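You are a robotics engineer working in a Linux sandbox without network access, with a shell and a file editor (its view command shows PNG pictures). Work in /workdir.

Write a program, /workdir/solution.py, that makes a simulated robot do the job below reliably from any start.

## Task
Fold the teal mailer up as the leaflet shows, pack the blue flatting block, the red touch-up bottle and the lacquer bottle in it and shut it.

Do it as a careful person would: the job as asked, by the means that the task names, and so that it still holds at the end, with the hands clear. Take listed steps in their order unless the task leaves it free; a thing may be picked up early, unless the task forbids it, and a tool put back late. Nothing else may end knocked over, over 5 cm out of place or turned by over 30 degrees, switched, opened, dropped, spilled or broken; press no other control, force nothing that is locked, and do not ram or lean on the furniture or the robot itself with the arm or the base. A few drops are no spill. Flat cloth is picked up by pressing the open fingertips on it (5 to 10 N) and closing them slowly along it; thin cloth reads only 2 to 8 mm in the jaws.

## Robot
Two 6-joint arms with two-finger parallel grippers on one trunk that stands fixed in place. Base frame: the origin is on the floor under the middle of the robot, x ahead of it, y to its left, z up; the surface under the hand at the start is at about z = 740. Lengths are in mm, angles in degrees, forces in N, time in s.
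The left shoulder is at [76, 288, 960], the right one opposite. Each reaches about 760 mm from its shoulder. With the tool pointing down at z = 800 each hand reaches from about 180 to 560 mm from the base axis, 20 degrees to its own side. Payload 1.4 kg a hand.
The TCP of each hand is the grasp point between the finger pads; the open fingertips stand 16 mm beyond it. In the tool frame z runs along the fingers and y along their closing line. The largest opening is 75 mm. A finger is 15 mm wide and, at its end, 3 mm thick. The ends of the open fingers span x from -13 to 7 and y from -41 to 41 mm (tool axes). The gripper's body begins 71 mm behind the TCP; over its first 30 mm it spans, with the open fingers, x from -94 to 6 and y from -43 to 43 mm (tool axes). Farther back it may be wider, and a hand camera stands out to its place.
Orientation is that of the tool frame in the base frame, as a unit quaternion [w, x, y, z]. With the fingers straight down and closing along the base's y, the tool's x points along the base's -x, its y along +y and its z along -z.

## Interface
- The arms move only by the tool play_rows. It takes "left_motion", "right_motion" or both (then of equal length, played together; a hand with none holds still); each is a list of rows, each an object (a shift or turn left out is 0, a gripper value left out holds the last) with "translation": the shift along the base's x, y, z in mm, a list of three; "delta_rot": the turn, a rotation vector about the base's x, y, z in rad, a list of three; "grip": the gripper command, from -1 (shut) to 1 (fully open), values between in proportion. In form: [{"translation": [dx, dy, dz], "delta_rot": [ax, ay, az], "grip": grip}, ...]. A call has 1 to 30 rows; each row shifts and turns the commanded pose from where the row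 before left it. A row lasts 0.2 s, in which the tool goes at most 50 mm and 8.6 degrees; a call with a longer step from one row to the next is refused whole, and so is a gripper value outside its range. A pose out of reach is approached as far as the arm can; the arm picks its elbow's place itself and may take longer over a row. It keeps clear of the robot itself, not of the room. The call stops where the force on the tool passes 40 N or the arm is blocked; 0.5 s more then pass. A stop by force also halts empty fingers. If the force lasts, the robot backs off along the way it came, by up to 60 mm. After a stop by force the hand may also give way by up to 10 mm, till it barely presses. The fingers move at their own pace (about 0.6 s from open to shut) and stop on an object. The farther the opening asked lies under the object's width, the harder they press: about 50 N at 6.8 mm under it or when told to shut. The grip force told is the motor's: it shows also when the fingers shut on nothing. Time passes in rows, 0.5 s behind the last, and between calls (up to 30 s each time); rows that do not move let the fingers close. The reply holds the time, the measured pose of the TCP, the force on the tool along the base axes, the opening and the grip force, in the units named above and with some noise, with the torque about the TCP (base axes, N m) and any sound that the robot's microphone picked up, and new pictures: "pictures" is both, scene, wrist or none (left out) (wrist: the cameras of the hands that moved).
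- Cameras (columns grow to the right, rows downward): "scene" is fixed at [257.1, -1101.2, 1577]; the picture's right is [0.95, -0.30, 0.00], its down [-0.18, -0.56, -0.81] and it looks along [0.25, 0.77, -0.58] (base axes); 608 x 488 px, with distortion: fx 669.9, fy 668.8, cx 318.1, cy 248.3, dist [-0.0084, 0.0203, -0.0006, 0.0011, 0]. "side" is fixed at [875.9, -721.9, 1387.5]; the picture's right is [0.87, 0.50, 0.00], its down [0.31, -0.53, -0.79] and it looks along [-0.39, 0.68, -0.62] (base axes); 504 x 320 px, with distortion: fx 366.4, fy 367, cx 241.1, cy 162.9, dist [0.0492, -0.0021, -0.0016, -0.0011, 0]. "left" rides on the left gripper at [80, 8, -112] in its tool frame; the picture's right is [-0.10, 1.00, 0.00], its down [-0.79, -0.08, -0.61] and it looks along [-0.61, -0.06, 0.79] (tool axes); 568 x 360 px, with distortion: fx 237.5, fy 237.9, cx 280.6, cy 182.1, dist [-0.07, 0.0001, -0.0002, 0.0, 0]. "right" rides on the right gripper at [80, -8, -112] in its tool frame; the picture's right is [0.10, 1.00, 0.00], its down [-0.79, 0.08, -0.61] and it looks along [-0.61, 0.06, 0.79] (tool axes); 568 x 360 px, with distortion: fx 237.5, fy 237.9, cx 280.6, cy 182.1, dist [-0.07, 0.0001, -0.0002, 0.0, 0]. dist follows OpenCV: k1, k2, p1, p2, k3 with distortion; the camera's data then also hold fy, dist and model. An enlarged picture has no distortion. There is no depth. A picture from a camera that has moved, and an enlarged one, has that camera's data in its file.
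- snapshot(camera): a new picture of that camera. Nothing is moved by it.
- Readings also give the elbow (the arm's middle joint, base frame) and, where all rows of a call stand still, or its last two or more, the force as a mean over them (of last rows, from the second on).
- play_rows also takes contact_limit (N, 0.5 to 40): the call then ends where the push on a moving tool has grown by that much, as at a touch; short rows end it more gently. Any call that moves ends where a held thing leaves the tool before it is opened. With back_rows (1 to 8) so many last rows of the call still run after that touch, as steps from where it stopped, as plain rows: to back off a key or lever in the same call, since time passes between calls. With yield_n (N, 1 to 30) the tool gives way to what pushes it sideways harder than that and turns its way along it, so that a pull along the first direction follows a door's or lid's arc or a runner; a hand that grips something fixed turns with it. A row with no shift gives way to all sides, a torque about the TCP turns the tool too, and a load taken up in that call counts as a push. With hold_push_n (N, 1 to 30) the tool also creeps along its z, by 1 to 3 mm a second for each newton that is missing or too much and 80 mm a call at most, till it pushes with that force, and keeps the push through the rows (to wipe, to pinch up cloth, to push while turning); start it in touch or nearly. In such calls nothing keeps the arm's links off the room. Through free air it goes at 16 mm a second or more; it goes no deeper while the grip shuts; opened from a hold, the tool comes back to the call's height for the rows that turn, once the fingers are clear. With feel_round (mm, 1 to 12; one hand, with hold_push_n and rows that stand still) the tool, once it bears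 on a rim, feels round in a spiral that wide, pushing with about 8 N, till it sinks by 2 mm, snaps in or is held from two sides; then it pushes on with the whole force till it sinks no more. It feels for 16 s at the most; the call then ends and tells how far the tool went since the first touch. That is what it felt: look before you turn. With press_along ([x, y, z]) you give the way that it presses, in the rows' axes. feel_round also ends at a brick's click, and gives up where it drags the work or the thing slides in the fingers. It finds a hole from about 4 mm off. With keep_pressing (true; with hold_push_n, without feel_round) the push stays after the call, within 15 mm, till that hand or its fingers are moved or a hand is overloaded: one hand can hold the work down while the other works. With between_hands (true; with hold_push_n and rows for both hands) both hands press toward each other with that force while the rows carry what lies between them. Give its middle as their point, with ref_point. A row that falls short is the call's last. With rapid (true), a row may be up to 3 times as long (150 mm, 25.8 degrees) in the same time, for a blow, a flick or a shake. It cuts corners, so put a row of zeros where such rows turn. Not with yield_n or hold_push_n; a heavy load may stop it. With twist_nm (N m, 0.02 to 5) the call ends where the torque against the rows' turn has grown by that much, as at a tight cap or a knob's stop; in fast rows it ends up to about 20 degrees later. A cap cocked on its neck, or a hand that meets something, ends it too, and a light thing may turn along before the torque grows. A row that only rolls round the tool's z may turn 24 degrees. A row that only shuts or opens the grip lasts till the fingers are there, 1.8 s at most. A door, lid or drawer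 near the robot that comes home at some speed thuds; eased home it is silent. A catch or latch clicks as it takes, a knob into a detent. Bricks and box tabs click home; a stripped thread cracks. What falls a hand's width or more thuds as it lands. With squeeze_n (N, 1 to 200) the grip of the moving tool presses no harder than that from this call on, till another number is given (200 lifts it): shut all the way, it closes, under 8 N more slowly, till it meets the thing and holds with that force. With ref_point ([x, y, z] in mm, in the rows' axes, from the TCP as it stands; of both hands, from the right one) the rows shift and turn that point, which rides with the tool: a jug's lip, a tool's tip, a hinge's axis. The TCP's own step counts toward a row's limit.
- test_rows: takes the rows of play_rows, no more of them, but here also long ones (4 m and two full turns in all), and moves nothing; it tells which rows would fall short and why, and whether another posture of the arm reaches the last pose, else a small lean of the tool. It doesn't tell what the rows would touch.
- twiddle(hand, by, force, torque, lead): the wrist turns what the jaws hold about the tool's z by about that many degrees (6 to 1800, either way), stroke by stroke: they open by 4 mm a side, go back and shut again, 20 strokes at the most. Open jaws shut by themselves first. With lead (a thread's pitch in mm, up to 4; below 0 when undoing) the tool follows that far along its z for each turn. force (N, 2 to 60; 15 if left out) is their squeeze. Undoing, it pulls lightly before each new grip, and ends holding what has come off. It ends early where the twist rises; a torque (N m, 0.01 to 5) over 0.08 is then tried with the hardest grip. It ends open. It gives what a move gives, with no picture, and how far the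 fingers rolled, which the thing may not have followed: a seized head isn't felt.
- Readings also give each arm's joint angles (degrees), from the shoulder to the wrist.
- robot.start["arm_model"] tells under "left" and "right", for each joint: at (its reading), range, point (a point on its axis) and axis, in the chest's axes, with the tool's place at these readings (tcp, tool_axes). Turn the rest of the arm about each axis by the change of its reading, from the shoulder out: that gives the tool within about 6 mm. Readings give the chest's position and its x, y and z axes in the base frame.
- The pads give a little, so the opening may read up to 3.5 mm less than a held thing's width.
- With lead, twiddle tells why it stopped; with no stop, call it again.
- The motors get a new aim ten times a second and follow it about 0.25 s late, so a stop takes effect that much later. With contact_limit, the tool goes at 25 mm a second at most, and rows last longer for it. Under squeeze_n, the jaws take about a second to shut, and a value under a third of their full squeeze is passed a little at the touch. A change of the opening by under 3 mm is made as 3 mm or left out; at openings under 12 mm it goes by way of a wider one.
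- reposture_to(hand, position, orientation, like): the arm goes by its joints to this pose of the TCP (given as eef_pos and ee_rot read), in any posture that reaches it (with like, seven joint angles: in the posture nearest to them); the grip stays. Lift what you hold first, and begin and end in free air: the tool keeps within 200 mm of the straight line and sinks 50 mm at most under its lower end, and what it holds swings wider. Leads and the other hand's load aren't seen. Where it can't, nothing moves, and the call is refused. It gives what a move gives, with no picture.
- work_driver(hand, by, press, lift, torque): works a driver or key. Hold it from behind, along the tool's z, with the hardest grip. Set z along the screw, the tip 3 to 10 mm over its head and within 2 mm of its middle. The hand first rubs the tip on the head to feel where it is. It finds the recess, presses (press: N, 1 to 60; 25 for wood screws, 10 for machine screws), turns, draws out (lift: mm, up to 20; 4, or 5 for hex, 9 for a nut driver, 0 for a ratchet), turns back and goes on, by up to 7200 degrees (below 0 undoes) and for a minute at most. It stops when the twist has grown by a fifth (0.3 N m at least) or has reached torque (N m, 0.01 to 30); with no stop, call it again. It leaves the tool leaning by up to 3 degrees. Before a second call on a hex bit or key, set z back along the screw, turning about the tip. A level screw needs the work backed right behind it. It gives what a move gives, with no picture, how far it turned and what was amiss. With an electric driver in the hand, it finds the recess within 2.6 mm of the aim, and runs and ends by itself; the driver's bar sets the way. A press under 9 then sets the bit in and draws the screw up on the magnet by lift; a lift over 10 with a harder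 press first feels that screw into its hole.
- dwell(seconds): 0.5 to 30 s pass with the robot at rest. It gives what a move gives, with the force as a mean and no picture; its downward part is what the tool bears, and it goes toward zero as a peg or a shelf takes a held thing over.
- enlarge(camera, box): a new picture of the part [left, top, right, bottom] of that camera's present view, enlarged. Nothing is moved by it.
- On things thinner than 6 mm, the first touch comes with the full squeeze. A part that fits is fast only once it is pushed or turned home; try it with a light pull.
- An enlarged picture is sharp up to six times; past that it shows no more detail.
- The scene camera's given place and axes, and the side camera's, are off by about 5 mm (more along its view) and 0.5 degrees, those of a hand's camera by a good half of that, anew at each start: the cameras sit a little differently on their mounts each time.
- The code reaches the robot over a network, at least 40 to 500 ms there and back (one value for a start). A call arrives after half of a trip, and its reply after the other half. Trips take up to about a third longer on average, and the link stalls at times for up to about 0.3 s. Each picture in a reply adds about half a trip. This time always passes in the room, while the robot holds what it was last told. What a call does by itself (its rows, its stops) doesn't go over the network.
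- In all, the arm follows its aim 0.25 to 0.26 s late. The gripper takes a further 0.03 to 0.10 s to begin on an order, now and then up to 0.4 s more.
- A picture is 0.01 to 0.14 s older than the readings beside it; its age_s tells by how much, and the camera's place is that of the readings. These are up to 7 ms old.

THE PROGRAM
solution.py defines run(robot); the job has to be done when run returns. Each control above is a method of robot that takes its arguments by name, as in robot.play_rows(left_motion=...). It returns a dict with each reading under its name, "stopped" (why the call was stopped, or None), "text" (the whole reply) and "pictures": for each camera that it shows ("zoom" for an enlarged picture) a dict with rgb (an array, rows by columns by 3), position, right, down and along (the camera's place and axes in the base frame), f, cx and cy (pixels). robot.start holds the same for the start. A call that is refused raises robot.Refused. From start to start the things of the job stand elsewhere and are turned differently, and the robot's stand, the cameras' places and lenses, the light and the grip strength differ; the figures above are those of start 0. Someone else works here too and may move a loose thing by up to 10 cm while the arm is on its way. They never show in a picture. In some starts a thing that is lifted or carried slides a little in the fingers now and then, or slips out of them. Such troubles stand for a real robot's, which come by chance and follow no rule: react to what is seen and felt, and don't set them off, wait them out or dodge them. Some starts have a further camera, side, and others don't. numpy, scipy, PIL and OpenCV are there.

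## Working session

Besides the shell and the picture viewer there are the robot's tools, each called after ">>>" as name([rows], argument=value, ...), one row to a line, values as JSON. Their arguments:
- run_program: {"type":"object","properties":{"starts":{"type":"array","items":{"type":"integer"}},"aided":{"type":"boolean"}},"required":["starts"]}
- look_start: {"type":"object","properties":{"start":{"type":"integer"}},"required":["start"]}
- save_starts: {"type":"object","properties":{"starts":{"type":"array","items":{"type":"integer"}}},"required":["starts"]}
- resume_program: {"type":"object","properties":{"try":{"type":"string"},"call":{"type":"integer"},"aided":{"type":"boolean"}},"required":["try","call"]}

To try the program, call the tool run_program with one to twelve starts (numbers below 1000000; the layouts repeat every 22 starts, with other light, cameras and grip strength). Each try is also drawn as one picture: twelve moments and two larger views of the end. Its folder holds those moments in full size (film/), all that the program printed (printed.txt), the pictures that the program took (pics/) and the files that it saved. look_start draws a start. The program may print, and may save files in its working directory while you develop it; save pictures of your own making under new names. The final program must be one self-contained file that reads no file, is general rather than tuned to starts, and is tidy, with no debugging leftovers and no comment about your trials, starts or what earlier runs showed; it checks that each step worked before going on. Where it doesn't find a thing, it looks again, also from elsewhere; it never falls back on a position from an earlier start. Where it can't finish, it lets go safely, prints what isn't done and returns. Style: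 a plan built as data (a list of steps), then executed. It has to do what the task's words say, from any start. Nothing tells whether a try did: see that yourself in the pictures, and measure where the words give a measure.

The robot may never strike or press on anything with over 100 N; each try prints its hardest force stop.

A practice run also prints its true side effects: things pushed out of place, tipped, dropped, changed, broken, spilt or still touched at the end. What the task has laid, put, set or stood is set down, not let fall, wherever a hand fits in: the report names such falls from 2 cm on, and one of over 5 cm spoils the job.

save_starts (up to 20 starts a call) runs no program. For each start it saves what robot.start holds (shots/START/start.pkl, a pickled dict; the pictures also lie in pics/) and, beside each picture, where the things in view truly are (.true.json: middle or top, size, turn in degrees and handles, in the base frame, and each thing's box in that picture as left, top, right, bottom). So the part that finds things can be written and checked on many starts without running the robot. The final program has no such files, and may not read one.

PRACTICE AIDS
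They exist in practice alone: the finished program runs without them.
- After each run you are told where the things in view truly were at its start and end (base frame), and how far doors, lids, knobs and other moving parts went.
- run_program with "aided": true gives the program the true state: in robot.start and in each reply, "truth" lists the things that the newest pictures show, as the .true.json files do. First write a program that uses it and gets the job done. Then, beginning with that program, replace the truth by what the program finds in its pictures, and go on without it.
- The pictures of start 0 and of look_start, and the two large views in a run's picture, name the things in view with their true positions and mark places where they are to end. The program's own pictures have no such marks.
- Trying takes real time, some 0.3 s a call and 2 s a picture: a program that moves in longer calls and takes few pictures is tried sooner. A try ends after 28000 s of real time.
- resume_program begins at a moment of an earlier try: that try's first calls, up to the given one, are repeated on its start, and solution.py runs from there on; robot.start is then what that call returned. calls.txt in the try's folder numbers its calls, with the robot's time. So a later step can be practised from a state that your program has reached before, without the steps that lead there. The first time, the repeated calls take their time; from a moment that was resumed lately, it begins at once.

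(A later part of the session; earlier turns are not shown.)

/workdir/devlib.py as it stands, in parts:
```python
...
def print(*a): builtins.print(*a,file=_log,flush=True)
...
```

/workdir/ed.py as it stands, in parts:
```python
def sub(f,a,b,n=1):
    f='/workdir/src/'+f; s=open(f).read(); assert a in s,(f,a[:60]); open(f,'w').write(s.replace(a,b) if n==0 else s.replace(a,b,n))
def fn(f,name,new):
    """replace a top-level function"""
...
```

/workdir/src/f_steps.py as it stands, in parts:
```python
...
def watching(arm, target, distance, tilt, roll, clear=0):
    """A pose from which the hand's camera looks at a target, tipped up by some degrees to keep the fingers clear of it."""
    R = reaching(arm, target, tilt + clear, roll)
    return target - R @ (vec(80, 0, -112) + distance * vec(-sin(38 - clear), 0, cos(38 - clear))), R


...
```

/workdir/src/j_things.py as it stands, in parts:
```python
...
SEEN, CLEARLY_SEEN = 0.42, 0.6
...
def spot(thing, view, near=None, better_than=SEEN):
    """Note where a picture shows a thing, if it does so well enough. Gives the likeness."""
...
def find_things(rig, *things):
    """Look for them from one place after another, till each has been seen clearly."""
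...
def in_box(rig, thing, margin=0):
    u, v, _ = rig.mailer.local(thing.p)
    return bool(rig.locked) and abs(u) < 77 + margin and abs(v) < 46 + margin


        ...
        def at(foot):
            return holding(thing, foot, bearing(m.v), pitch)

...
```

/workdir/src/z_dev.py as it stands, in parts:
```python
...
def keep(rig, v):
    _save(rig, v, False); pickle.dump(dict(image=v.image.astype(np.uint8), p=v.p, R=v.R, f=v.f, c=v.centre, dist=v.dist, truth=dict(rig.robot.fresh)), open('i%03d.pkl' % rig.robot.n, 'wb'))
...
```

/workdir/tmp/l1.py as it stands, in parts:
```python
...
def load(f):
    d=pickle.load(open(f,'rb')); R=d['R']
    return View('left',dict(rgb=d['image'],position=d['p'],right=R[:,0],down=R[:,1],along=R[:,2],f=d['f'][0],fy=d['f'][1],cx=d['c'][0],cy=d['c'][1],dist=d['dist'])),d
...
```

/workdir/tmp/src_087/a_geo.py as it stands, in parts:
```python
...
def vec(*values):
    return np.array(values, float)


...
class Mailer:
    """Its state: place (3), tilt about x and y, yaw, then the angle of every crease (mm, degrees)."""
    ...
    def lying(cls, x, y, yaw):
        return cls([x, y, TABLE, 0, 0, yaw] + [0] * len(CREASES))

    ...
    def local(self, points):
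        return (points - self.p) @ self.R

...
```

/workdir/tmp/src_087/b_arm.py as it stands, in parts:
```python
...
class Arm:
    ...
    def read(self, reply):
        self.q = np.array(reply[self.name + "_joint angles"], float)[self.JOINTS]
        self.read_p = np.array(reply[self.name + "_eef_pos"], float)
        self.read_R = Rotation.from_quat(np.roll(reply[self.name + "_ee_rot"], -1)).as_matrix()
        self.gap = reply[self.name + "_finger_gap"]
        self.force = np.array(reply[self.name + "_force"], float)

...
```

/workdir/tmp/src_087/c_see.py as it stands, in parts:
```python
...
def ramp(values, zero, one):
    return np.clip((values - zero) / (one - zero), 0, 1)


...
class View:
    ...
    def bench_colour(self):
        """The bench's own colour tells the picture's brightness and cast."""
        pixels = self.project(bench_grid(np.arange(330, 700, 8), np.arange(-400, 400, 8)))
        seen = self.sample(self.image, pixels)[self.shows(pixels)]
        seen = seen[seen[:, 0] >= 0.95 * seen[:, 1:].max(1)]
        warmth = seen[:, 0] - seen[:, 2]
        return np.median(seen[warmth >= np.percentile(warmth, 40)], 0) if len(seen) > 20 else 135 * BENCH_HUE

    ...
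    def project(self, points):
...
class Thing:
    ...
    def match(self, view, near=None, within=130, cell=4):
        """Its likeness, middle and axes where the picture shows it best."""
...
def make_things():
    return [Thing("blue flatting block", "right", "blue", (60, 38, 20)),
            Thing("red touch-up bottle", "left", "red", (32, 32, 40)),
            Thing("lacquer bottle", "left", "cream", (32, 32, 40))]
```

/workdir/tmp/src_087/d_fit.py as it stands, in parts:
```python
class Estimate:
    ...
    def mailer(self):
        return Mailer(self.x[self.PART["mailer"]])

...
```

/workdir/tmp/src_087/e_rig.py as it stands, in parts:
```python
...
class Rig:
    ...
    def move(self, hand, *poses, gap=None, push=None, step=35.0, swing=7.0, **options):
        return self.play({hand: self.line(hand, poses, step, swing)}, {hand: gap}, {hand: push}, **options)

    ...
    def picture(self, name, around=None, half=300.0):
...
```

```bash
cd /workdir; cat src/c_see.py src/k_plan.py src/z_dev.py; cat tmp/l1.py
```

```text
# ---------------------------------------------------------------- pictures

def ramp(values, zero, one):
    return np.clip((values - zero) / (one - zero), 0, 1)


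def bench_grid(xs, ys, height=0.0):
    return np.dstack([*np.meshgrid(xs, ys), np.full((len(ys), len(xs)), TABLE + height)])


BENCH_HUE = vec(1.12, 1, 0.82)


class View:
    """A picture with its camera. p and R are the camera's place and axes as best known."""

    def __init__(self, name, picture, arm=None):
        self.name, self.arm = name, arm
        self.image = cv2.GaussianBlur(np.asarray(picture["rgb"], np.float32), (0, 0), 0.7)
        self.given_p = self.p = np.array(picture["position"], float)
        axes = np.column_stack([picture["right"], picture["down"], picture["along"]])
        self.given_R = self.R = Rotation.from_matrix(axes).as_matrix()
        self.f = vec(picture["f"], picture.get("fy", picture["f"]))
        self.centre = vec(picture["cx"], picture["cy"])
        self.dist = np.zeros(5) if picture.get("dist") is None else np.array(picture["dist"], float)
        self.size = vec(*self.image.shape[1::-1])
        if arm:
            self.q, self.tool_R, self.gap = arm.q, arm.read_R, arm.gap
        bench = self.bench_colour()
        cast = np.clip(bench / bench[1] / BENCH_HUE, 0.9, 1.1).astype(np.float32)
        r, g, b = np.moveaxis(self.image / cast, 2, 0)
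        self.green = np.ascontiguousarray(g)
        self.teal = (np.minimum(g, b) - r - np.maximum(0, b - 1.15 * g)) / (r + g + b + 60)
        self.colours = self.sort_colours(bench)
        self.label = (self.teal > 0.06).astype(np.float32) - self.colours["bench"]
        self.coarse = None

    def bench_colour(self):
        """The bench's own colour tells the picture's brightness and cast."""
        pixels = self.project(bench_grid(np.arange(330, 700, 8), np.arange(-400, 400, 8)))
        seen = self.sample(self.image, pixels)[self.shows(pixels)]
        seen = seen[seen[:, 0] >= 0.95 * seen[:, 1:].max(1)]
        warmth = seen[:, 0] - seen[:, 2]
        return np.median(seen[warmth >= np.percentile(warmth, 40)], 0) if len(seen) > 20 else 135 * BENCH_HUE

    def sort_colours(self, bench):
        """For each colour a layer from 0 to 1."""
        r, g, b = np.moveaxis(np.log((self.image + 8) / (bench + 8)).astype(np.float32), 2, 0)
        plain = ramp(self.teal, 0.07, 0.04)
        black = self.specks(ramp(r, -0.05, -0.4) * ramp(b - r, 0.05, 0.22) * ramp(b - g, 0.55, 0.4) * plain)
        glint = ramp(b - r, 0.15, 0.3) * plain * cv2.dilate(black, np.ones((15, 15)))
        return {"bench": ramp(r - b, -0.22, -0.12) * ramp(r - g, 0.35, 0.2) * ramp(g, -1.1, -0.8) * plain,
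                "blue": ramp(b - g, 0.25, 0.5) * ramp(b - r, 0.55, 0.85) * plain,
                "red": ramp(r - g, 0.2, 0.6),
                "cream": ramp(g - r, 0.0, 0.07) * ramp(g, -0.25, 0.15) * ramp(b - g, 0.3, 0.18) * plain,
                "black": np.maximum(black, 0.8 * glint)}

    def specks(self, layer, largest=60):
        """A layer without its lines and without the patches that are larger than so many mm on the bench."""
        solid = cv2.morphologyEx((layer > 0.3).astype(np.uint8), cv2.MORPH_OPEN, np.ones((3, 3)))
        _, patches, boxes, middles = cv2.connectedComponentsWithStats(solid)
        depth = (TABLE + 25 - self.p[2]) / np.minimum(self.rays(middles)[:, 2], -0.05)
        small = boxes[:, 2:4].max(1) * depth / self.f[0] < largest
        return layer * cv2.dilate((small[patches] & (patches > 0)).astype(np.uint8), np.ones((3, 3)))

    def project(self, points):
        d = (np.asarray(points, float) - self.p) @ self.R
        x, y = np.moveaxis(d[..., :2] / np.maximum(d[..., 2:], 1e-3), -1, 0)
        k, r2 = self.dist, np.minimum(x * x + y * y, 3.3)
        radial = 1 + k[0] * r2 + k[1] * r2 ** 2 + k[4] * r2 ** 3
        bent = np.stack([x * radial + 2 * k[2] * x * y + k[3] * (r2 + 2 * x * x),
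                         y * radial + k[2] * (r2 + 2 * y * y) + 2 * k[3] * x * y], -1)
        return np.where(((d[..., 2] > 15) & (r2 < 3.2))[..., None], self.centre + self.f * bent, -1e4)

    def rays(self, pixels):
        K = np.array([[self.f[0], 0, self.centre[0]], [0, self.f[1], self.centre[1]], [0, 0, 1]])
        flat = cv2.undistortPoints(np.asarray(pixels, float).reshape(-1, 1, 2), K, self.dist)[:, 0]
        return np.c_[flat, np.ones(len(flat))] @ self.R.T

    def shows(self, pixels, border=4):
        return np.all((pixels > border) & (pixels < self.size - 1 - border), -1)

    @staticmethod
    def sample(layer, pixels):
        return cv2.remap(layer, np.asarray(pixels, np.float32), None, cv2.INTER_LINEAR)

    def at(self, layer, points):
        """A layer's values where these points are seen; zero outside the picture."""
        return self.sample(layer, self.project(points))

    def overlap(self, frames, shrink=4):
        """How much of a mailer with these panel frames would fall on teal, less what would fall on the bench."""
        size = (self.size / shrink).astype(int)
        if self.coarse is None:
            grid = np.stack(np.meshgrid(np.arange(size[0]), np.arange(size[1])), -1) * shrink
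            straight = np.dstack([(grid - self.centre) / self.f, np.ones(size[::-1])])
            self.coarse = self.sample(cv2.blur(self.label, (shrink, shrink)),
                                      self.project(self.p + 100 * straight @ self.R.T))
        mask = np.zeros(size[::-1], np.uint8)
        for name, (R, p) in frames.items():
            d = (PANELS[name][3] @ R[:, :2].T + p + R[:, 2] * CARD / 2 - self.p) @ self.R
            if d[:, 2].max() > 20:
                pixels = (self.centre + self.f * d[:, :2] / np.maximum(d[:, 2:], 10)) / shrink
                cv2.fillPoly(mask, [np.round(pixels * 8).astype(np.int32)], 1, cv2.LINE_8, 3)
        return float((self.coarse * mask).sum())


def crossings(frames, eye, points):
    """For each ray from the eye and each panel: how far along it meets the panel (1: at its point)."""
    found = np.full((len(points), len(NAMES)), np.inf)
    for index, name in enumerate(NAMES):
        R, p = frames[name]
        origin, rays = (eye - p) @ R, (points - eye) @ R
        for face in (0, CARD):
            t = (face - origin[2]) / (rays[:, 2] + 1e-9)
            met = (t > 0) & inside(PANELS[name][3], origin[:2] + t[:, None] * rays[:, :2])
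            found[met, index] = np.minimum(found[met, index], t[met])
    return found


def expected_edges(frames, view):
    """The points where the picture should show the end of a teal face, against the room or against a cut edge."""
    R = np.array([frames[name][0] for name in NAMES])[RIM_PANEL]
    normal, out = R[:, :, 2], np.einsum("nij,nj->ni", R[:, :, :2], RIM_OUT)
    P = np.einsum("nij,nj->ni", R[:, :, :2], RIM_POINT) + np.array([frames[name][1] for name in NAMES])[RIM_PANEL]
    facing = ((view.p - P) * normal).sum(1) / np.linalg.norm(view.p - P, axis=1)
    P = P + normal * (facing[:, None] > 0) * CARD
    k = np.flatnonzero(view.shows(view.project(P)) & (np.abs(facing) > 0.15))
    P, out, along, panel = P[k], out[k], np.cross(normal[k], out[k]), RIM_PANEL[k]
    distance = np.linalg.norm(P - view.p, axis=1)
    ray = (P - view.p) / distance[:, None]
    across = np.cross(ray, along)
    across *= (np.sign((across * out).sum(1)) / np.linalg.norm(across, axis=1))[:, None]
    before = crossings(frames, view.p, P - out)
    before[np.arange(len(k)), panel] = np.inf
    cut = np.where(RIM_CREASE[k], 0, CARD * np.maximum(0, -(out * ray).sum(1)))
    beyond = crossings(frames, view.p, P + across * (cut + 1.2)[:, None]).min(1, initial=np.inf)
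    free = np.isinf(beyond)
    use = (before.min(1, initial=np.inf) > 1 - 2 / distance) & (free | (cut * view.f[0] / distance > 1.2) & (beyond > 1))
    pixels = view.project(P)
    n = (view.project(P + along) - pixels)[:, ::-1] * [1, -1]
    n *= (np.sign(((view.project(P + across) - pixels) * n).sum(1)) / (np.linalg.norm(n, axis=1) + 1e-9))[:, None]
    return {"P": P[use], "pixel": pixels[use], "normal": n[use], "panel": panel[use], "free": free[use]}


def find_edges(view, edges, reach):
    """How far from each expected point, along its normal, the picture has such an edge, and whether it has one."""
    if not len(edges["P"]):
        return np.zeros(0), np.zeros(0, bool)
    reach = np.broadcast_to(reach, len(edges["P"]))[:, None]
    s = np.arange(-np.ceil(reach.max()) - 2, np.ceil(reach.max()) + 2.1, 0.5)
    n = edges["normal"][:, None]
    line = edges["pixel"][:, None] + n * s[:, None]
    beside = [line + n[..., ::-1] * [shift, -shift] for shift in (-2, 0, 2)]
    teal = np.array([view.sample(view.teal, points) for points in beside])
    green = np.array([view.sample(view.green, points) for points in beside])
    fades = (teal[..., :-6] - teal[..., 6:]).min(0)
    darkens = 0.25 * ((green[..., :-6] - green[..., 6:]) / (green[..., :-6] + 20)).min(0)
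    valid = (teal[1, :, :-6] > 0.07) & view.shows(line[:, 3:-3], 3)
    score, s = np.where(edges["free"][:, None], fades, np.maximum(fades, darkens)) * valid, s[3:-3]
    peak = (score >= np.roll(score, 1, 1)) & (score > np.roll(score, -1, 1)) & (score > 0.05) & (np.abs(s) <= reach)
    peak &= np.roll(valid, 1, 1) & np.roll(valid, -1, 1)
    j = np.argmax(peak * (np.minimum(score, 0.15) + 0.05) / (1 + (s / (0.6 * reach)) ** 2), 1).clip(1, len(s) - 2)
    a, b, c = (score[np.arange(len(j)), j + k] for k in (-1, 0, 1))
    return s[j] + 0.25 * np.clip((a - c) / np.minimum(a - 2 * b + c, -1e-6), -1, 1), peak[np.arange(len(j)), j]


def find_fingertip(view, near):
    """The pixel of the dark fingertip that points up the picture near a pixel, or None."""
    x, y = np.round(near).astype(int)
    patch = cv2.resize(view.image[y - 14:y + 16, x - 14:x + 15].max(2), None, fx=4, fy=4, interpolation=cv2.INTER_CUBIC)
    dark, light = np.percentile(patch[-24:], 12), np.median(patch[:12])
    if light < 1.6 * dark or patch[:12].min() < 0.7 * light:
        return None
    parts = cv2.connectedComponents((patch < (dark + light) / 2).astype(np.uint8))[1]
    rows, columns = np.nonzero(parts == np.bincount(parts[-4], minlength=2)[1:].argmax() + 1)
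    if not len(rows) or rows.min() < 12:
        return None
    return vec(x - 14 + (columns[rows < rows.min() + 6].mean() - 1.5) / 4, y - 14 + (rows.min() - 2) / 4)




def match_blank(views, cell=5):
    """The flat blank that covers the most teal and the least bench, and the share of it that was seen as teal."""
    xs, ys = np.arange(-60, 1000, cell), np.arange(-700, 700, cell)
    label = np.clip(sum(view.at(view.label, bench_grid(xs, ys)) for view in views), -1, 1)
    half, best = 280 // cell, (-np.inf,)
    for yaw in range(0, 360, 4):
        mask = np.zeros((2 * half + 1,) * 2, np.float32)
        for *_, outline in PANELS.values():
            cv2.fillPoly(mask, [np.round(outline @ turn(UP, yaw)[:2, :2].T / cell + half).astype(np.int32)], 1)
        _, share, _, (i, j) = cv2.minMaxLoc(cv2.matchTemplate(label, mask / mask.sum(), cv2.TM_CCORR))
        best = max(best, (share, xs[i + half], ys[j + half], yaw))
    return Mailer.lying(*best[1:]), best[0]


class Thing:
    """A thing to pack: points of its surface by colour, the ways it can lie, and where it was last seen."""

    def __init__(self, name, hand, colour, size):
        self.name, self.hand, self.colour, self.size = name, hand, colour, vec(*size)
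        self.round = size[0] == size[1]
        self.p, self.R, self.missed_at = None, np.eye(3), []
        if self.round:
            self.parts = {colour: self.rings((15, 2, 0.5), (12.5, 5, 1.5)),
                          "black": self.rings((8, 11, 0), (8, 19, 1), (7, 20, 9), (3, 20, 9))}
            self.stances = [(np.eye(3), [0]), (turn(vec(0, 1, 0), 90), range(0, 360, 15))]
        else:
            signs = np.array([(x, y, z) for x in np.linspace(-1, 1, 5) for y in (-1, 0, 1) for z in (-1, 1)])
            self.parts = {colour: (signs * (self.size / 2 - 1), None)}
            self.stances = [(np.eye(3), range(0, 180, 10)), (turn(vec(1, 0, 0), 90), range(0, 180, 10))]

    @staticmethod
    def rings(*rings):
        """Points and normals on rings of (radius, height, how much they face up)."""
        ways = [heading(angle) for angle in range(0, 360, 30)]
        return (np.array([radius * way + z * UP for radius, z, _ in rings for way in ways]),
                np.array([unit(way + up * UP) for _, _, up in rings for way in ways]))

    def height(self, R=None):
        R = self.R if R is None else R
        return self.size[np.abs(R[2]).argmax()]

    def width(self, way):
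        """Across a level direction."""
        return self.size[0 if self.round else np.abs(heading(way + 90) @ self.R).argmax()]

    def foot(self):
        return vec(*self.p[:2], TABLE)

    def likeness(self, view, places, R):
        """How well the picture shows it at each of these places, from 0 to 1."""
        total = np.ones(len(places))
        for colour, (points, normals) in self.parts.items():
            facing = np.ones(len(points)) if normals is None else np.clip(normals @ R.T @ unit(view.p - places[0]), 0, 0.4)
            total *= view.at(view.colours[colour], places[:, None] + points @ R.T) @ facing / (facing.sum() + 1e-3)
        round_about = places[:, None] + [self.size.max() * heading(angle) for angle in range(0, 360, 30)]
        ground = view.at(view.colours["bench"], round_about) + (view.at(view.teal, round_about) > 0.06)
        if not self.round:
            ray = unit(places[0] - view.p)
            ways = np.array([turn(ray, angle) @ unit(np.cross(ray, view.R[:, 0])) for angle in range(0, 360, 20)])
            outline = ways * (np.abs(ways @ R) @ self.size / 2 + 2 + 1.5 * np.linalg.norm(places[0] - view.p) / view.f[0])[:, None]
            total *= 1 - view.at(view.colours[self.colour], places[:, None] + outline).mean(1)
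        if self.colour == "cream":
            total *= ramp(view.at(view.colours["red"], places[:, None] + self.parts["cream"][0] @ R.T).mean(1), 0.15, 0.03)
        return total ** (1 / len(self.parts)) * ramp(ground.mean(1), 0.3, 0.7)

    def match(self, view, near=None, within=130, cell=4):
        """Its likeness, middle and axes where the picture shows it best."""
        xs, ys = np.arange(200, 800, cell), np.arange(-600, 600, cell)
        grid = bench_grid(xs, ys, 22)
        hint = np.prod([cv2.blur(view.at(view.colours[colour], grid), (9, 9)) for colour in self.parts], 0)
        hint *= cv2.blur(np.abs(view.at(view.label, grid)), (25, 25)) ** 2
        hint *= np.linalg.norm(grid - view.p, axis=2) < 2.3 * view.f[0]
        if near is not None:
            hint *= np.linalg.norm((grid - near)[..., :2], axis=2) < within
        best = (0.0, None, None)
        for _ in range(5):
            seed = grid.reshape(-1, 3)[hint.argmax()]
            hint *= np.linalg.norm(grid - seed, axis=2) > 30
            for k, (stance, yaws) in enumerate(self.stances):
                middle = vec(*seed[:2], TABLE + self.height(stance) / 2)
                for span, steps in ((21, 15), (4, 9)):
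                    offsets = np.linspace(-span, span, steps)
                    places = middle + (bench_grid(offsets, offsets) - TABLE * UP).reshape(-1, 3)
                    scores = np.array([self.likeness(view, places, turn(UP, yaw) @ stance) for yaw in yaws])
                    weights = np.exp(60 * (scores - scores.max()))
                    middle, yaw = weights.sum(0) @ places / weights.sum(), yaws[weights.sum(1).argmax()]
                    yaws = yaw + np.linspace(-8, 8, 9) if len(yaws) > 1 else yaws
                misses = sum(np.linalg.norm(middle - place) < 45 for place in self.missed_at if near is None)
                best = max(best, (scores.max() * (0.75 if k else 1) * 0.8 ** misses, middle, turn(UP, yaw) @ stance), key=lambda found: found[0])
        return best


def make_things():
    return [Thing("blue flatting block", "right", "blue", (60, 38, 20)),
            Thing("red touch-up bottle", "left", "red", (32, 32, 40)),
            Thing("lacquer bottle", "left", "cream", (32, 32, 40))]


# ---------------------------------------------------------------- the plan

def make_plan():
    """Stages as (what it achieves, steps). A stage whose steps run into trouble is begun again."""
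    plan = [
        ("find the blank and the things to pack", [(find_blank,), (calibrate,), (find_things,), (find_bench_edge,)]),
        ("turn the blank to face the robot", [(clear_bench,), (turn_blank,), (calibrate,), (find_bench_edge,), (clear_bench,)]),
        ("crease the front and back walls", [(turn_blank,), (overhang_front,), (lift_blank,), (take_front,), (fold_back,),
                                             (check, "back", 22, 100), (check, "front", 22, 100)]),
        ("fold the front and back walls up", [(fold_front,), (press_back,), (check, "back", 72, 100), (check, "front", 60, 100)])]
    plan += [(f"fold the {hand} {wall} ear in",
              [(hold_front, OTHER[hand]), (fold_ear, hand, wall), (check, f"{hand} {wall} ear", 65, 125)])
             for hand in HANDS for wall in ("front", "back")]
    for hand in HANDS[::-1]:
        plan += [(f"fold the {hand} side wall up and lock it",
                  [(hold_front, OTHER[hand]), (fold_ear, hand, "front"), (fold_ear, hand, "back"), (right_back, hand),
                   (raise_side, hand), (lock_side, hand)]),
                 (f"press the {hand} side wall home", [(let_go,), (seat_side, hand)])]
    plan += [(f"pack the {thing.name}", [(pack, thing.colour)]) for thing in make_things()]
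    plan += [(f"fold the {hand} wing in", [(hold_front, OTHER[hand]), (fold_wing, hand), (check, f"{hand} wing", 86, 112)])
             for hand in HANDS]
    plan += [("fold the tuck flap in", [(let_go,), (fold_tuck,), (check, "tuck", 30, 70)]),
             ("shut the lid", [(tuck_in,), (check, "lid", 70, 115), (press_lid,), (check, "lid", 85, 115)])]
    return plan


def back_off(rig):
    """Let go of whatever is held and draw both hands clear."""
    for hand, arm in rig.arms.items():
        rig.bear(hand, NO_PUSH, 3)
        rig.grip(hand, min(75, arm.gap + 30), squeeze_n=200)
        if hand == rig.holder:
            rig.shift(hand, 75 * UP, step=15)
        elif arm.tip()[2] < TABLE + 200:
            draw_back(rig, hand, 70)
            rig.shift(hand, vec(0, 80 * OUTWARD[hand], 30))
        rest(rig, hand)
    rig.holder = None


def achieve(rig, goal, steps, attempts=3):
    for attempt in range(attempts):
        try:
            if attempt and rig.edge:
                moved(rig, 12, front=(None, 7), back=(None, 7))
                survey(rig, tries=60)
            for step, *arguments in steps:
                step(rig, *arguments)
            return True
        except (Trouble, rig.robot.Refused) as trouble:
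            print(f"Could not {goal}: {trouble}")
            back_off(rig)
    return False


def run(robot):
    rig, plan = Rig(robot), make_plan()
    for index, (goal, steps) in enumerate(plan):
        if not achieve(rig, goal, steps):
            print("Not done: " + "; ".join(goal for goal, _ in plan[index:]))
            return
    rest(rig)
    print("The mailer is folded, packed and shut.")
# ---------------------------------------------------------------- DEV ONLY
import os, pickle, traceback
np.set_printoptions(precision=1, suppress=True, linewidth=220, legacy='1.25')
_log = open('log.txt', 'w'); TRUTH = {}
def _fmt(x):
    if isinstance(x, (float, np.floating)): return '%.2f' % x if abs(x) < 2 else '%.1f' % x
    if isinstance(x, (list, tuple)): return '[' + ' '.join(_fmt(y) for y in x) + ']'
    if isinstance(x, dict): return '{' + ' '.join(f'{k}:{_fmt(v)}' for k, v in x.items()) + '}'
    return ' '.join(str(x).split())
def note(*a): print(*[_fmt(x) for x in a], file=_log, flush=True)
def _short(n):
    n = n[12:].replace(' wall top', ' top').replace(' wall', '').replace('lid wing', 'wing').replace(' flap', ''); return n
class Spy:
    def __init__(s, robot, n=0): s.r = robot; s.n = n; s.start = robot.start; s.Refused = robot.Refused; s.fresh = {}; s.note(robot.start)
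    def note(s, r):
        for l in r.get('text', '').split('\n'):
            if l and not l.startswith(('time', 'left_', 'right_', 'chest', 'left joints allow', 'right joints allow', 'taken', 'mean')) and 'times; it has' not in l and 'stops so far' not in l: note('  #', s.n, l[:260])
        for t in r.get('truth') or []:
            if isinstance(t, dict) and ('bottle' in t['name'] or 'block' in t['name']) and t['name'] in TRUTH and np.linalg.norm(np.subtract(t['centre'], TRUTH[t['name']]['centre'])) > 4: note('  ! moved', s.n, t['name'][:7], TRUTH[t['name']]['centre'], t['centre'], t['tilt'])
            if isinstance(t, dict): TRUTH[t['name']] = s.fresh[t['name']] = t
    def __getattr__(s, name):
        def call(**k):
            s.n += 1
            try: r = getattr(s.r, name)(**k)
            except s.Refused as e: note('  # REFUSED', s.n, str(e)[:260]); raise
            s.note(r); s.last = r; return r
        return call
def truth_of(n):
    t = TRUTH.get(n); return 'T%s y%s t%s' % ([round(x) for x in t['centre']], t['yaw'], t['tilt']) if t else ''
def keep(rig, v):
    _save(rig, v, False); pickle.dump(dict(image=v.image.astype(np.uint8), p=v.p, R=v.R, f=v.f, c=v.centre, dist=v.dist, truth=dict(rig.robot.fresh)), open('i%03d.pkl' % rig.robot.n, 'wb'))
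def _abbr(n): return ''.join(w[0] for w in n.split()).upper() if ' ' in n else n
def truth_line(rig):
    f = rig.robot.fresh; m = f.get('teal mailer')
    return ('%s y%s t%s ' % (m['centre'], m['yaw'], m['tilt']) if m else '') + ' '.join('%s=%.*f' % (_abbr(_short(n)), FINE, t['now']) for n, t in sorted(f.items()) if 'now' in t and abs(t['now']) > 1.5 and (not ONLY or _abbr(_short(n)) in ONLY))
def _save(rig, v, overlay):
    k = 1.0 if v.size[0] > 560 else 1.2
    im = cv2.resize(v.image[..., ::-1].clip(0, 255).astype(np.uint8), None, fx=k, fy=k)
    if overlay:
        e = expected_edges(rig.mailer.frames(), v); d, ok = find_edges(v, e, 3)
        for p, o in zip(e['pixel'], ok): cv2.circle(im, (round(k * p[0]), round(k * p[1])), 1, (0, 255, 255) if o else (0, 0, 255), -1)
    cv2.imwrite('v%03d_%s.jpg' % (rig.robot.n, v.name), im)
def _keep(rig, views, before=None):
    arms = rig.arms
    pickle.dump(dict(views=views, x=before or (rig.known.x, rig.known.cov), truth=dict(rig.robot.fresh), arms=arms), open('k%03d.pkl' % rig.robot.n, 'wb'))
def peek(rig, *cams, half=230.):
    rig.robot.fresh = {}
    for c in cams: _save(rig, rig.picture(c, rig.mailer.at(0, 20, 50), half), False)
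    note('   peek', rig.robot.n, truth_line(rig))
_look = Rig.look
_vinit = View.__init__
def _dev_vinit(s, name, picture, arm=None): _vinit(s, name, picture, arm); s.raw = picture if arm or picture['f'] > 700 else None
View.__init__ = _dev_vinit
def _dev_look(rig, *cams, **k):
    before = (rig.known.x.copy(), rig.known.cov.copy())
    rig.robot.fresh = {}; views = _look(rig, *cams, **k); m = rig.mailer
    if getattr(rig, 'loud', 0) and abs(m['back']) > 20: pickle.dump(dict(pics=[v.raw for v in views], q=[getattr(v, 'q', None) for v in views], tool=[getattr(v, 'tool_R', None) for v in views], names=cams, x=before, truth=dict(rig.robot.fresh), k=k), open('k%03d.pkl' % rig.robot.n, 'wb'))
    if getattr(rig, 'loud', 0) and not rig.known.cov[0, 0]:
        for v in views: _save(rig, v, True)
        note('   look', rig.robot.n, rig.shares, m.state[:6], ' '.join('%s=%.0f' % (_abbr(n), m[n]) for n in CREASES if abs(m[n]) > 1.5), '| true', truth_line(rig))
    return views
Rig.look = _dev_look
_trace = open('trace.txt', 'w'); _take = Rig.take
def _dev_take(rig, reply):
    r = _take(rig, reply); m = rig.mailer
    print(rig.robot.n, traceback.extract_stack()[-4].name, ' | '.join('%s tip%s aim%s g%.0f F%s' % (h[0], _fmt(m.local(a.tip()).round().astype(int)), _fmt(m.local(a.aim[0] + a.aim[1] @ TIP).round().astype(int)), a.gap, _fmt((a.force @ m.R).round().astype(int))) for h, a in rig.arms.items()), file=_trace, flush=True)
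    return r
Rig.take = _dev_take
def _dump(rig, name):
    r, rig.robot = rig.robot, None
    import copyreg, io
    class P(pickle.Pickler):
        def reducer_override(s, o):
            if type(o) in (Rig, Arm, Estimate, View, Mailer, Thing): return (object.__new__, (object,)) if 0 else (dict, (), None, None, iter([('__cls__', type(o).__name__)] + list(vars(o).items())))
            return NotImplemented
    P(open(name, 'wb')).dump((rig, r.n, TRUTH)); rig.robot = r
def _revive(o, seen):
    if id(o) in seen: return seen[id(o)]
    if isinstance(o, dict):
        if '__cls__' in o:
            x = seen[id(o)] = object.__new__(globals()[o['__cls__']]); vars(x).update({k: _revive(v, seen) for k, v in o.items() if k != '__cls__'}); return x
        x = seen[id(o)] = {}; x.update({k: _revive(v, seen) for k, v in o.items()}); return x
    if isinstance(o, list): return [_revive(v, seen) for v in o]
    return o
def run(robot):
    first = 0
    if RESUME:
        first = RESUME[1]; d, n, t = pickle.load(open('../%s/ck%d.pkl' % (RESUME[0] if '_' in RESUME[0] else RESUME[0] + '_' + os.getcwd().split('_')[-1], first), 'rb')); rig = _revive(d, {}); TRUTH.update(t); rig.robot = Spy(robot, n); vars(rig).setdefault('locked', set()); [vars(a).setdefault('push', np.zeros(3)) for a in rig.arms.values()]
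    else: rig = Rig(Spy(robot))
    plan = make_plan(); rig.loud = 1
    def logged(step):
        def call(rig, *a):
            if step is not check: note('--', step.__name__, a, rig.robot.n)
            try: step(rig, *a)
            except Exception as e: note('FAILED', rig.robot.n, [f.name for f in traceback.extract_tb(e.__traceback__)][1:], repr(e), '' if isinstance(e, Trouble) else traceback.format_exc()[-400:]); raise
        return call
    try:
        for i, (goal, steps) in list(enumerate(plan))[first:LAST]:
            note('== step', i, goal, 'call', rig.robot.n); _dump(rig, 'ck%d.pkl' % i)
            if not achieve(rig, goal, [(logged(f), *a) for f, *a in steps], ATTEMPTS): return
        if LAST is None: rest(rig)
        note('== end', i + 1, 'call', rig.robot.n); _dump(rig, 'ck%d.pkl' % (i + 1))
    except Exception as e: note('CRASH', traceback.format_exc()[-500:])

# forced slips for practice: DROP = {colour: [(u, v, w), ...]}
_carry = carry
def carry(rig, thing, route, goal):
    if rig.locked and DROP.get(thing.colour) and abs(rig.mailer.local(goal[0])[0]) < 77:
        u, v, w = DROP[thing.colour].pop(0); m = rig.mailer
        p = goal[0] + m.at(u, v, w) - vec(*(goal[0] + goal[1] @ TIP)[:2], TABLE)
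        rig.move(thing.hand, *route[:-2], (vec(p[0], p[1], route[-1][0][2] + 14), goal[1]), (p, goal[1]), step=25)
        width = rig.arms[thing.hand].gap; rig.grip(thing.hand, width + 10); rig.wait(1); note('DROPPED', truth_of(thing.name))
        thing.p = vec(*rig.arms[thing.hand].tip()[:2], thing.p[2])
        release(rig, thing, min(75, width + 12), max(0, TABLE + 120 - rig.arms[thing.hand].tip()[2]) * UP); rig.recover(thing.hand); look_again(rig, thing)
        return False
    return _carry(rig, thing, route, goal)
import pickle,sys,glob
src=''.join(open(f).read() for f in sorted(glob.glob('/workdir/src/[a-k]_*.py'))); exec(src)
def load(f):
    d=pickle.load(open(f,'rb')); R=d['R']
    return View('left',dict(rgb=d['image'],position=d['p'],right=R[:,0],down=R[:,1],along=R[:,2],f=d['f'][0],fy=d['f'][1],cx=d['c'][0],cy=d['c'][1],dist=d['dist'])),d
if __name__=='__main__':
    v,d=load('/workdir/runs/089_start17/i548.pkl')
    s=np.s_[30:150,240:360]
    L=[v.image[s][...,::-1]]+[np.dstack([255*x[s]]*3) for x in (v.colours['black'],v.colours['cream'],v.colours['red'],v.colours['bench'],ramp(v.teal,0.1,0))]
    cv2.imwrite('/workdir/m.jpg',cv2.resize(np.hstack(L).clip(0,255).astype(np.uint8),None,fx=2.2,fy=2.2,interpolation=cv2.INTER_CUBIC))
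    np.set_printoptions(precision=2,suppress=True,linewidth=200)
    b=v.bench_colour(); print(b)
    for y,x in ((86,288),(75,286),(82,279),(82,298),(73,323),(62,320),(70,311)): print(v.image[y,x],np.log((v.image[y,x]+8)/(b+8)),v.teal[y,x])
```

```bash
cd /workdir; cat > tmp/l2.py <<'E'
exec(open('/workdir/tmp/l1.py').read().split("if __name__")[0])
rows=[]
for f in ('i530','i548'):
    v,d=load('/workdir/runs/089_start17/%s.pkl'%f)
    s=np.s_[20:170,210:390]
    L=[v.image[s][...,::-1]]+[np.dstack([255*x[s]]*3) for x in (v.colours['black'],v.colours['cream'],v.colours['red'],v.colours['bench'])]
    rows.append(np.hstack(L))
cv2.imwrite('/workdir/m.jpg',cv2.resize(np.vstack(rows).clip(0,255).astype(np.uint8),None,fx=1.8,fy=1.8,interpolation=cv2.INTER_CUBIC))
E
python tmp/l2.py; grep -n "spot\|DROPPED\|FAILED\|gap" runs/089_start17/log.txt | head -40
```

```text
3:spot blue right 0.84 [ 587.1 -318.5 750. ] -2.0 True T[577, -307, 750] y179.0 t0
4:gap 37.5 [ 589.2 -319.1 747. ] -2.0 29 13.9
13:spot red left 0.83 [289.1 455.1 760. ] 0.00 True T[277, 453, 760] y-65.0 t0
14:gap 30.9 [289.8 458. 751.8] 74.1 39 12.6
17:DROPPED T[386, 48, 763] y-143.0 t0
18:spot red left 0.46 [392.2 38. 756. ] 7.0 False T[386, 48, 763] y-143.0 t0
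22:spot cream left 0.66 [488.6 442.6 760. ] 0.00 True T[473, 442, 760] y-73.0 t0
23:gap 30.9 [491.4 443.5 751.7] 18.4 39 13.6
26:DROPPED T[367, 9, 763] y-95.0 t0
27:spot cream left 0.27 [394.5 18.4 756. ] -111.0 False T[367, 9, 763] y-95.0 t0
28:spot cream left 0.53 [646.8 224.7 760. ] 0.00 True T[367, 9, 763] y-95.0 t0
29:spot cream left 0.24 [ 360.6 -142.9 756. ] -86.0 False T[367, 9, 763] y-95.0 t0
30:spot cream left 0.24 [501.9 34.9 756. ] -97.0 False T[367, 9, 763] y-95.0 t0
31:spot cream left 0.30 [775.6 264.9 756. ] 17.0 False T[367, 9, 763] y-95.0 t0
32:spot cream left 0.39 [376.8 8.8 756. ] -34.0 False T[367, 9, 763] y-95.0 t0
33:spot cream left 0.37 [693.1 92.6 756. ] -37.0 False T[367, 9, 763] y-95.0 t0
35:spot cream left 0.41 [652.5 299.1 756. ] 23.0 False T[367, 9, 763] y-95.0 t0
36:spot cream left 0.24 [498.4 40.8 756. ] -98.0 False T[367, 9, 763] y-95.0 t0
37:spot cream left 0.22 [ 361.7 -144.4 756. ] -86.0 False T[367, 9, 763] y-95.0 t0
38:spot cream left 0.23 [504.4 31.4 756. ] -97.0 False T[367, 9, 763] y-95.0 t0
39:spot cream left 0.33 [793. 258.1 756. ] 15.0 False T[367, 9, 763] y-95.0 t0
40:spot cream left 0.42 [330.7 90.7 756. ] -53.0 False T[367, 9, 763] y-95.0 t0
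41:spot cream left 0.39 [689. 93. 756.] -36.0 False T[367, 9, 763] y-95.0 t0
42:spot cream left 0.28 [396.8 14.1 756. ] -120.0 False T[367, 9, 763] y-95.0 t0
43:spot cream left 0.55 [674.5 184.2 756. ] 22.0 False T[367, 9, 763] y-95.0 t0
44:spot cream left 0.23 [ 361.8 -145.2 756. ] -88.0 False T[367, 9, 763] y-95.0 t0
45:spot cream left 0.24 [506. 32.5 756. ] -97.0 False T[367, 9, 763] y-95.0 t0
46:spot cream left 0.30 [685.5 263.3 760. ] 0.00 True T[367, 9, 763] y-95.0 t0
47:spot cream left 0.49 [385.6 24.5 756. ] -17.0 False T[367, 9, 763] y-95.0 t0
48:spot cream left 0.38 [690.6 91.9 756. ] -36.0 False T[367, 9, 763] y-95.0 t0
49:spot cream left 0.47 [716.5 293.2 756. ] 52.0 False T[367, 9, 763] y-95.0 t0
50:FAILED 598 [pack take] Trouble('the left hand cannot get at the lacquer bottle') 
53:FAILED 612 [pack park take] Trouble('the left hand cannot get at the lacquer bottle') 
56:FAILED 626 [pack park take] Trouble('the left hand cannot get at the lacquer bottle') 
```

View /workdir/m.jpg

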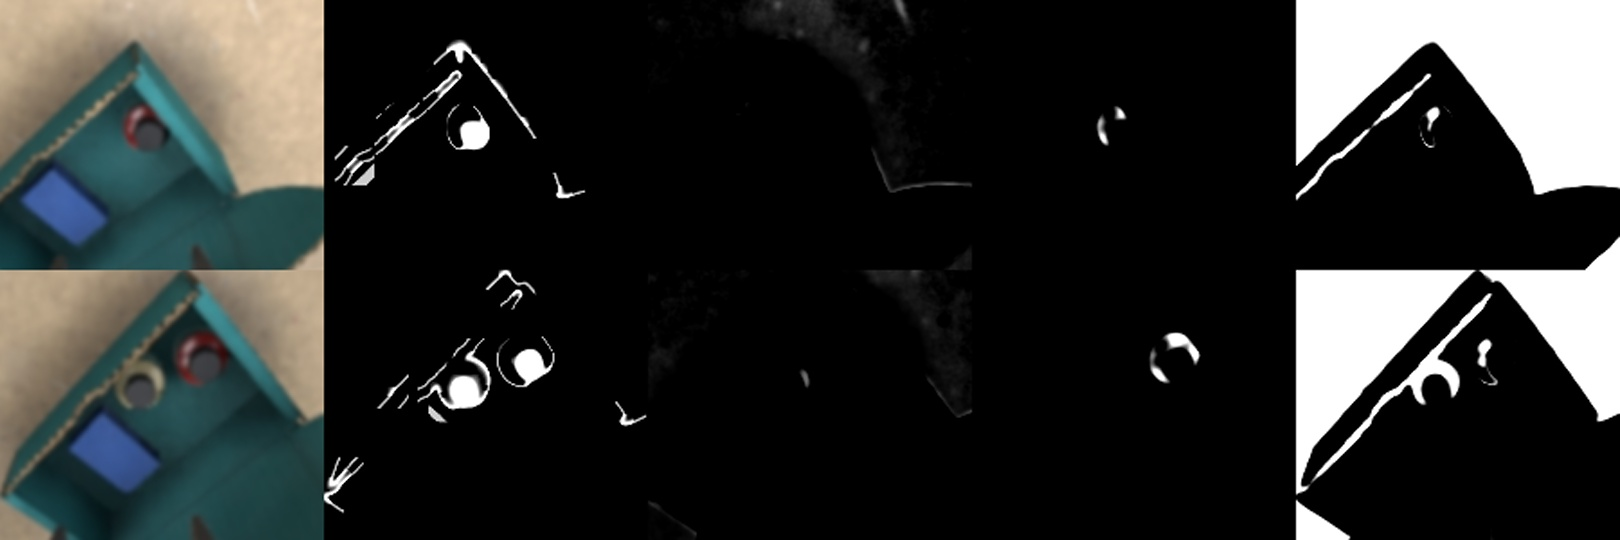

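```bash
cd /workdir; cat > tmp/l3.py <<'E'
exec(open('/workdir/tmp/l1.py').read().split("if __name__")[0])
np.set_printoptions(precision=2,suppress=True,linewidth=200)
def look_into(self, rim):
    within = cv2.fillPoly(np.zeros_like(self.green), [self.project(rim).round().astype(np.int32)], 1)
    r, g, b = np.moveaxis(np.log(self.image + 8), 2, 0)
    red = within * ramp(r - g, 0.1, 0.3)
    cream = within * ramp(self.teal, 0.09, 0.04) * ramp(r - g, 0.2, 0.1) * ramp(g - b, 0.03, 0.1)
    self.colours["red"] = np.maximum(self.colours["red"], red)
    self.colours["cream"] = np.maximum(self.colours["cream"], cream)
    return within
rows=[]
m=Mailer.lying(408,-15,-94.5)
for f in ('i530','i548'):
    v,d=load('/workdir/runs/089_start17/%s.pkl'%f)
    s=np.s_[20:170,210:390]
    w=look_into(v,[m.at(u,vv,65) for u,vv in ((-78,-47),(78,-47),(78,60),(-78,60))])
    L=[v.image[s][...,::-1]*(0.7+0.5*w[s][...,None])]+[np.dstack([255*x[s]]*3) for x in (v.colours['black'],v.colours['cream'],v.colours['red'])]
    rows.append(np.hstack(L))
    for t in make_things():
        l,p,R=t.match(v,vec(395,20,760)); print(f,t.colour,round(l,2),p,R is not None and R[2,2])
    b=v.bench_colour(); print(b)
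    if f=='i548':
        for y,x in ((86,288),(75,286),(82,279),(82,298),(73,323),(62,320),(70,311),(80,323),(70,334)): print(v.image[y,x],np.log((v.image[y,x]+8)/(b+8)),v.teal[y,x])
cv2.imwrite('/workdir/m.jpg',cv2.resize(np.vstack(rows).clip(0,255).astype(np.uint8),None,fx=2,fy=2,interpolation=cv2.INTER_CUBIC))
E
python tmp/l3.py
```

```text
i530 blue 0.91 [405.21 -50.18 750.  ] 1.0
i530 red 0.63 [395.37  28.46 756.  ] 6.123233995736766e-17
i530 cream 0.21 [482.42  70.42 756.  ] 6.123233995736766e-17
[204.26 181.53 153.79]
i548 blue 0.91 [404.49 -48.72 750.  ] 1.0
i548 red 0.88 [399.87  44.64 760.  ] 1.0
i548 cream 0.7 [380.92   5.81 760.  ] 1.0
[187.27 166.2  139.56]
[70.66 71.06 75.01] [-0.91 -0.79 -0.58] 0.0029950659
[103.99  98.31  76.78] [-0.56 -0.49 -0.55] -0.08434199
[76.67 74.55 61.25] [-0.84 -0.75 -0.76] -0.060586512
[157.02 150.19 125.51] [-0.17 -0.1  -0.1 ] -0.06857143
[62.22 63.24 66.84] [-1.02 -0.89 -0.68] 0.005558374
[59.49 30.13 31.68] [-1.06 -1.52 -1.31] -0.16098209
[118.86  80.65  82.73] [-0.43 -0.68 -0.49] -0.1104223
[61.71 61.17 64.49] [-1.03 -0.92 -0.71] -0.00068597024
[51.61 23.9  24.91] [-1.19 -1.7  -1.5 ] -0.17179883
```

View /workdir/m.jpg

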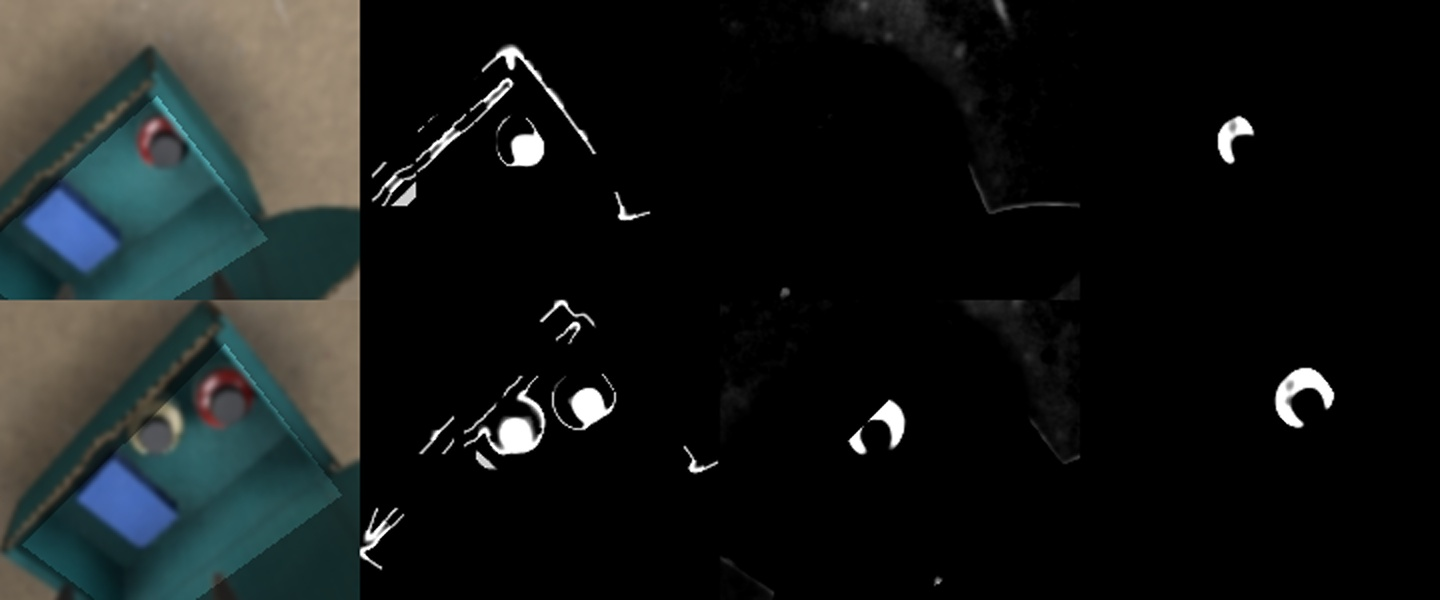

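```bash
cd /workdir; cat > tmp/e1.py <<'E'
exec(open('/workdir/ed.py').read())
sub('c_see.py','''    def specks(self, layer, largest=60):''','''    def allow_for_shade(self, outline):
        """Within this outline colours are dull, and nothing is bench."""
        within = cv2.fillPoly(np.zeros_like(self.green), [self.project(outline).round().astype(np.int32)], 1)
        r, g, b = np.moveaxis(np.log(self.image + 8), 2, 0)
        dull = {"red": ramp(r - g, 0.1, 0.3),
                "cream": ramp(self.teal, 0.09, 0.04) * ramp(r - g, 0.2, 0.1) * ramp(g - b, 0.03, 0.1)}
        self.colours.update({colour: np.maximum(self.colours[colour], within * layer) for colour, layer in dull.items()})

    def specks(self, layer, largest=60):''')
fn('j_things.py','look_again','''def look_into_box(rig, hand, u):
    m = rig.mailer
    rig.move(hand, watching(rig.arms[hand], m.at(u, -35, 25), 300, -20, 0, 25))
    view = rig.picture(hand)
    view.allow_for_shade([m.at(*corner, 65) for corner in ((-82, -54), (82, -54), (82, 55), (-82, 55))])
    return view


def look_again(rig, thing):
    """Find a thing near its last known place, below the hand. False if it had to be searched for."""
    if in_box(rig, thing, 50):
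        side = np.clip(rig.mailer.local(thing.p)[0], -30, 30)
        views = (look_into_box(rig, thing.hand, u) for u in (side, 0, -side))
    else:
        views = [rig.picture(thing.hand)]
    if any(keep(rig, view) or spot(thing, view, thing.p) > SEEN for view in views):
        thing.missed_at = []
        return True
    thing.missed_at.append(thing.p)
    find_things(rig, thing)
    return False
''')
E
python tmp/e1.py; ./mk.sh 15 087 12
```

```text
runs/087_start0/log.txt:== step 12 pack the blue flatting block call 475
runs/087_start17/log.txt:== step 12 pack the blue flatting block call 495
runs/087_start18/log.txt:== step 12 pack the blue flatting block call 471
runs/087_start23/log.txt:== step 12 pack the blue flatting block call 486
runs/087_start24/log.txt:== step 12 pack the blue flatting block call 488
runs/087_start26/log.txt:== step 12 pack the blue flatting block call 486
runs/087_start30/log.txt:== step 12 pack the blue flatting block call 478
runs/087_start5/log.txt:== step 12 pack the blue flatting block call 481
```

>>> resume_program(try="087_start17", call=495, aided=true)

```text
start 17: the program ran to its end; ended at 1017 s after 134 calls; force stops 2, the hardest at 42 N; side effects: none; picture: runs/090_start17/film.png
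truly, at the start (base frame, mm): teal mailer middle [546.0, 104.0, 741.0], turned 108.0 degrees; blue flatting block middle [310.0, -202.0, 750.0], turned -135.0 degrees; teal mailer inside top [542.0, 102.0, 743.0], turned 108.0 degrees; red touch-up bottle middle [277.0, 453.0, 760.0], turned -65.0 degrees; lacquer bottle middle [477.0, 384.0, 760.0], turned -81.0 degrees; teal mailer tuck flap middle [320.0, 31.0, 741.0], turned to -0.0 degrees (shut 90.0, open 0.0); teal mailer lid middle [392.0, 54.0, 741.0], turned to -0.0 degrees (shut 90.0, open 0.0); teal mailer left lid wing middle [423.0, -39.0, 741.0], turned to 0.0 degrees (shut 90.0, open 0.0); teal mailer right lid wing middle [363.0, 148.0, 741.0], turned to 0.0 degrees (shut 90.0, open 0.0); teal mailer right inner wall middle [488.0, 284.0, 741.0], turned to -0.0 degrees (shut 90.0, open 0.0); teal mailer back wall middle [468.0, 79.0, 741.0], turned to -0.0 degrees (shut 90.0, open 0.0); teal mailer right back ear middle [438.0, 178.0, 741.0], turned to 0.0 degrees (shut 90.0, open 0.0); teal mailer right wall top middle [499.0, 251.0, 741.0], turned to -0.0 degrees (shut 90.0, open 0.0); teal mailer left back ear middle [502.0, -20.0, 741.0], turned to 0.0 degrees (shut 90.0, open 0.0); teal mailer right outer wall middle [510.0, 216.0, 741.0], turned to -0.0 degrees (shut 90.0, open 0.0); teal mailer left outer wall middle [582.0, -9.0, 741.0], turned to -0.0 degrees (shut 90.0, open 0.0)
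truly, at the end (base frame, mm): teal mailer middle [365.0, 482.0, 741.0], turned 26.0 degrees; blue flatting block middle [393.0, 490.0, 753.0], turned -64.0 degrees; teal mailer inside top [364.0, 486.0, 743.0], turned 26.0 degrees; teal mailer left lid wing middle [255.0, 485.0, 853.0], turned to 0.7 degrees (shut 90.0, open 0.0); teal mailer left wall top middle [291.0, 447.0, 807.0], turned to 90.0 degrees (shut 90.0, open 0.0); teal mailer tuck flap middle [342.0, 530.0, 930.0], turned to -1.2 degrees (shut 90.0, open 0.0); teal mailer left outer wall middle [288.0, 445.0, 774.0], turned to 89.6 degrees (shut 90.0, open 0.0); teal mailer left inner wall middle [294.0, 448.0, 775.0], turned to 89.4 degrees (shut 90.0, open 0.0); teal mailer lid middle [343.0, 528.0, 854.0], turned to -0.9 degrees (shut 90.0, open 0.0); teal mailer front wall middle [386.0, 438.0, 774.0], turned to 89.8 degrees (shut 90.0, open 0.0); teal mailer back wall middle [344.0, 527.0, 774.0], turned to 89.5 degrees (shut 90.0, open 0.0); teal mailer right wall top middle [440.0, 518.0, 807.0], turned to 89.1 degrees (shut 90.0, open 0.0); teal mailer right lid wing middle [432.0, 571.0, 853.0], turned to -1.2 degrees (shut 90.0, open 0.0); teal mailer right inner wall middle [436.0, 516.0, 775.0], turned to 90.3 degrees (shut 90.0, open 0.0); teal mailer right outer wall middle [443.0, 519.0, 774.0], turned to 89.6 degrees (shut 90.0, open 0.0)
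truly, parts that move: teal mailer tuck flap turns from 90 (shut) to 0 (open) degrees: -0 at the start, -1.2 to 0.7 on the way, -1.2 at the end; teal mailer lid turns from 90 (shut) to 0 (open) degrees: -0 at the start, -3.8 to 0.3 on the way, -0.9 at the end; teal mailer left lid wing turns from 90 (shut) to 0 (open) degrees: 0 at the start, 0 to 0.7 on the way, 0.7 at the end; teal mailer right lid wing turns from 90 (shut) to 0 (open) degrees: 0 at the start, -1.3 to 0 on the way, -1.2 at the end; teal mailer right inner wall turns from 90 (shut) to 0 (open) degrees: -0 at the start, -0 to 90.3 on the way, 90.3 at the end; teal mailer back wall turns from 90 (shut) to 0 (open) degrees: -0 at the start, -0 to 89.9 on the way, 89.5 at the end; teal mailer right back ear turns from 90 (shut) to 0 (open) degrees: 0 at the start, 0 to 0 on the way, 0 at the end; teal mailer right wall top turns from 90 (shut) to 0 (open) degrees: -0 at the start, -0 to 90.2 on the way, 89.1 at the end
Could not pack the lacquer bottle: the lacquer bottle is nowhere to be seen
Could not pack the lacquer bottle: the mailer is not where it should be
Could not pack the lacquer bottle: the mailer is not where it should be
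```

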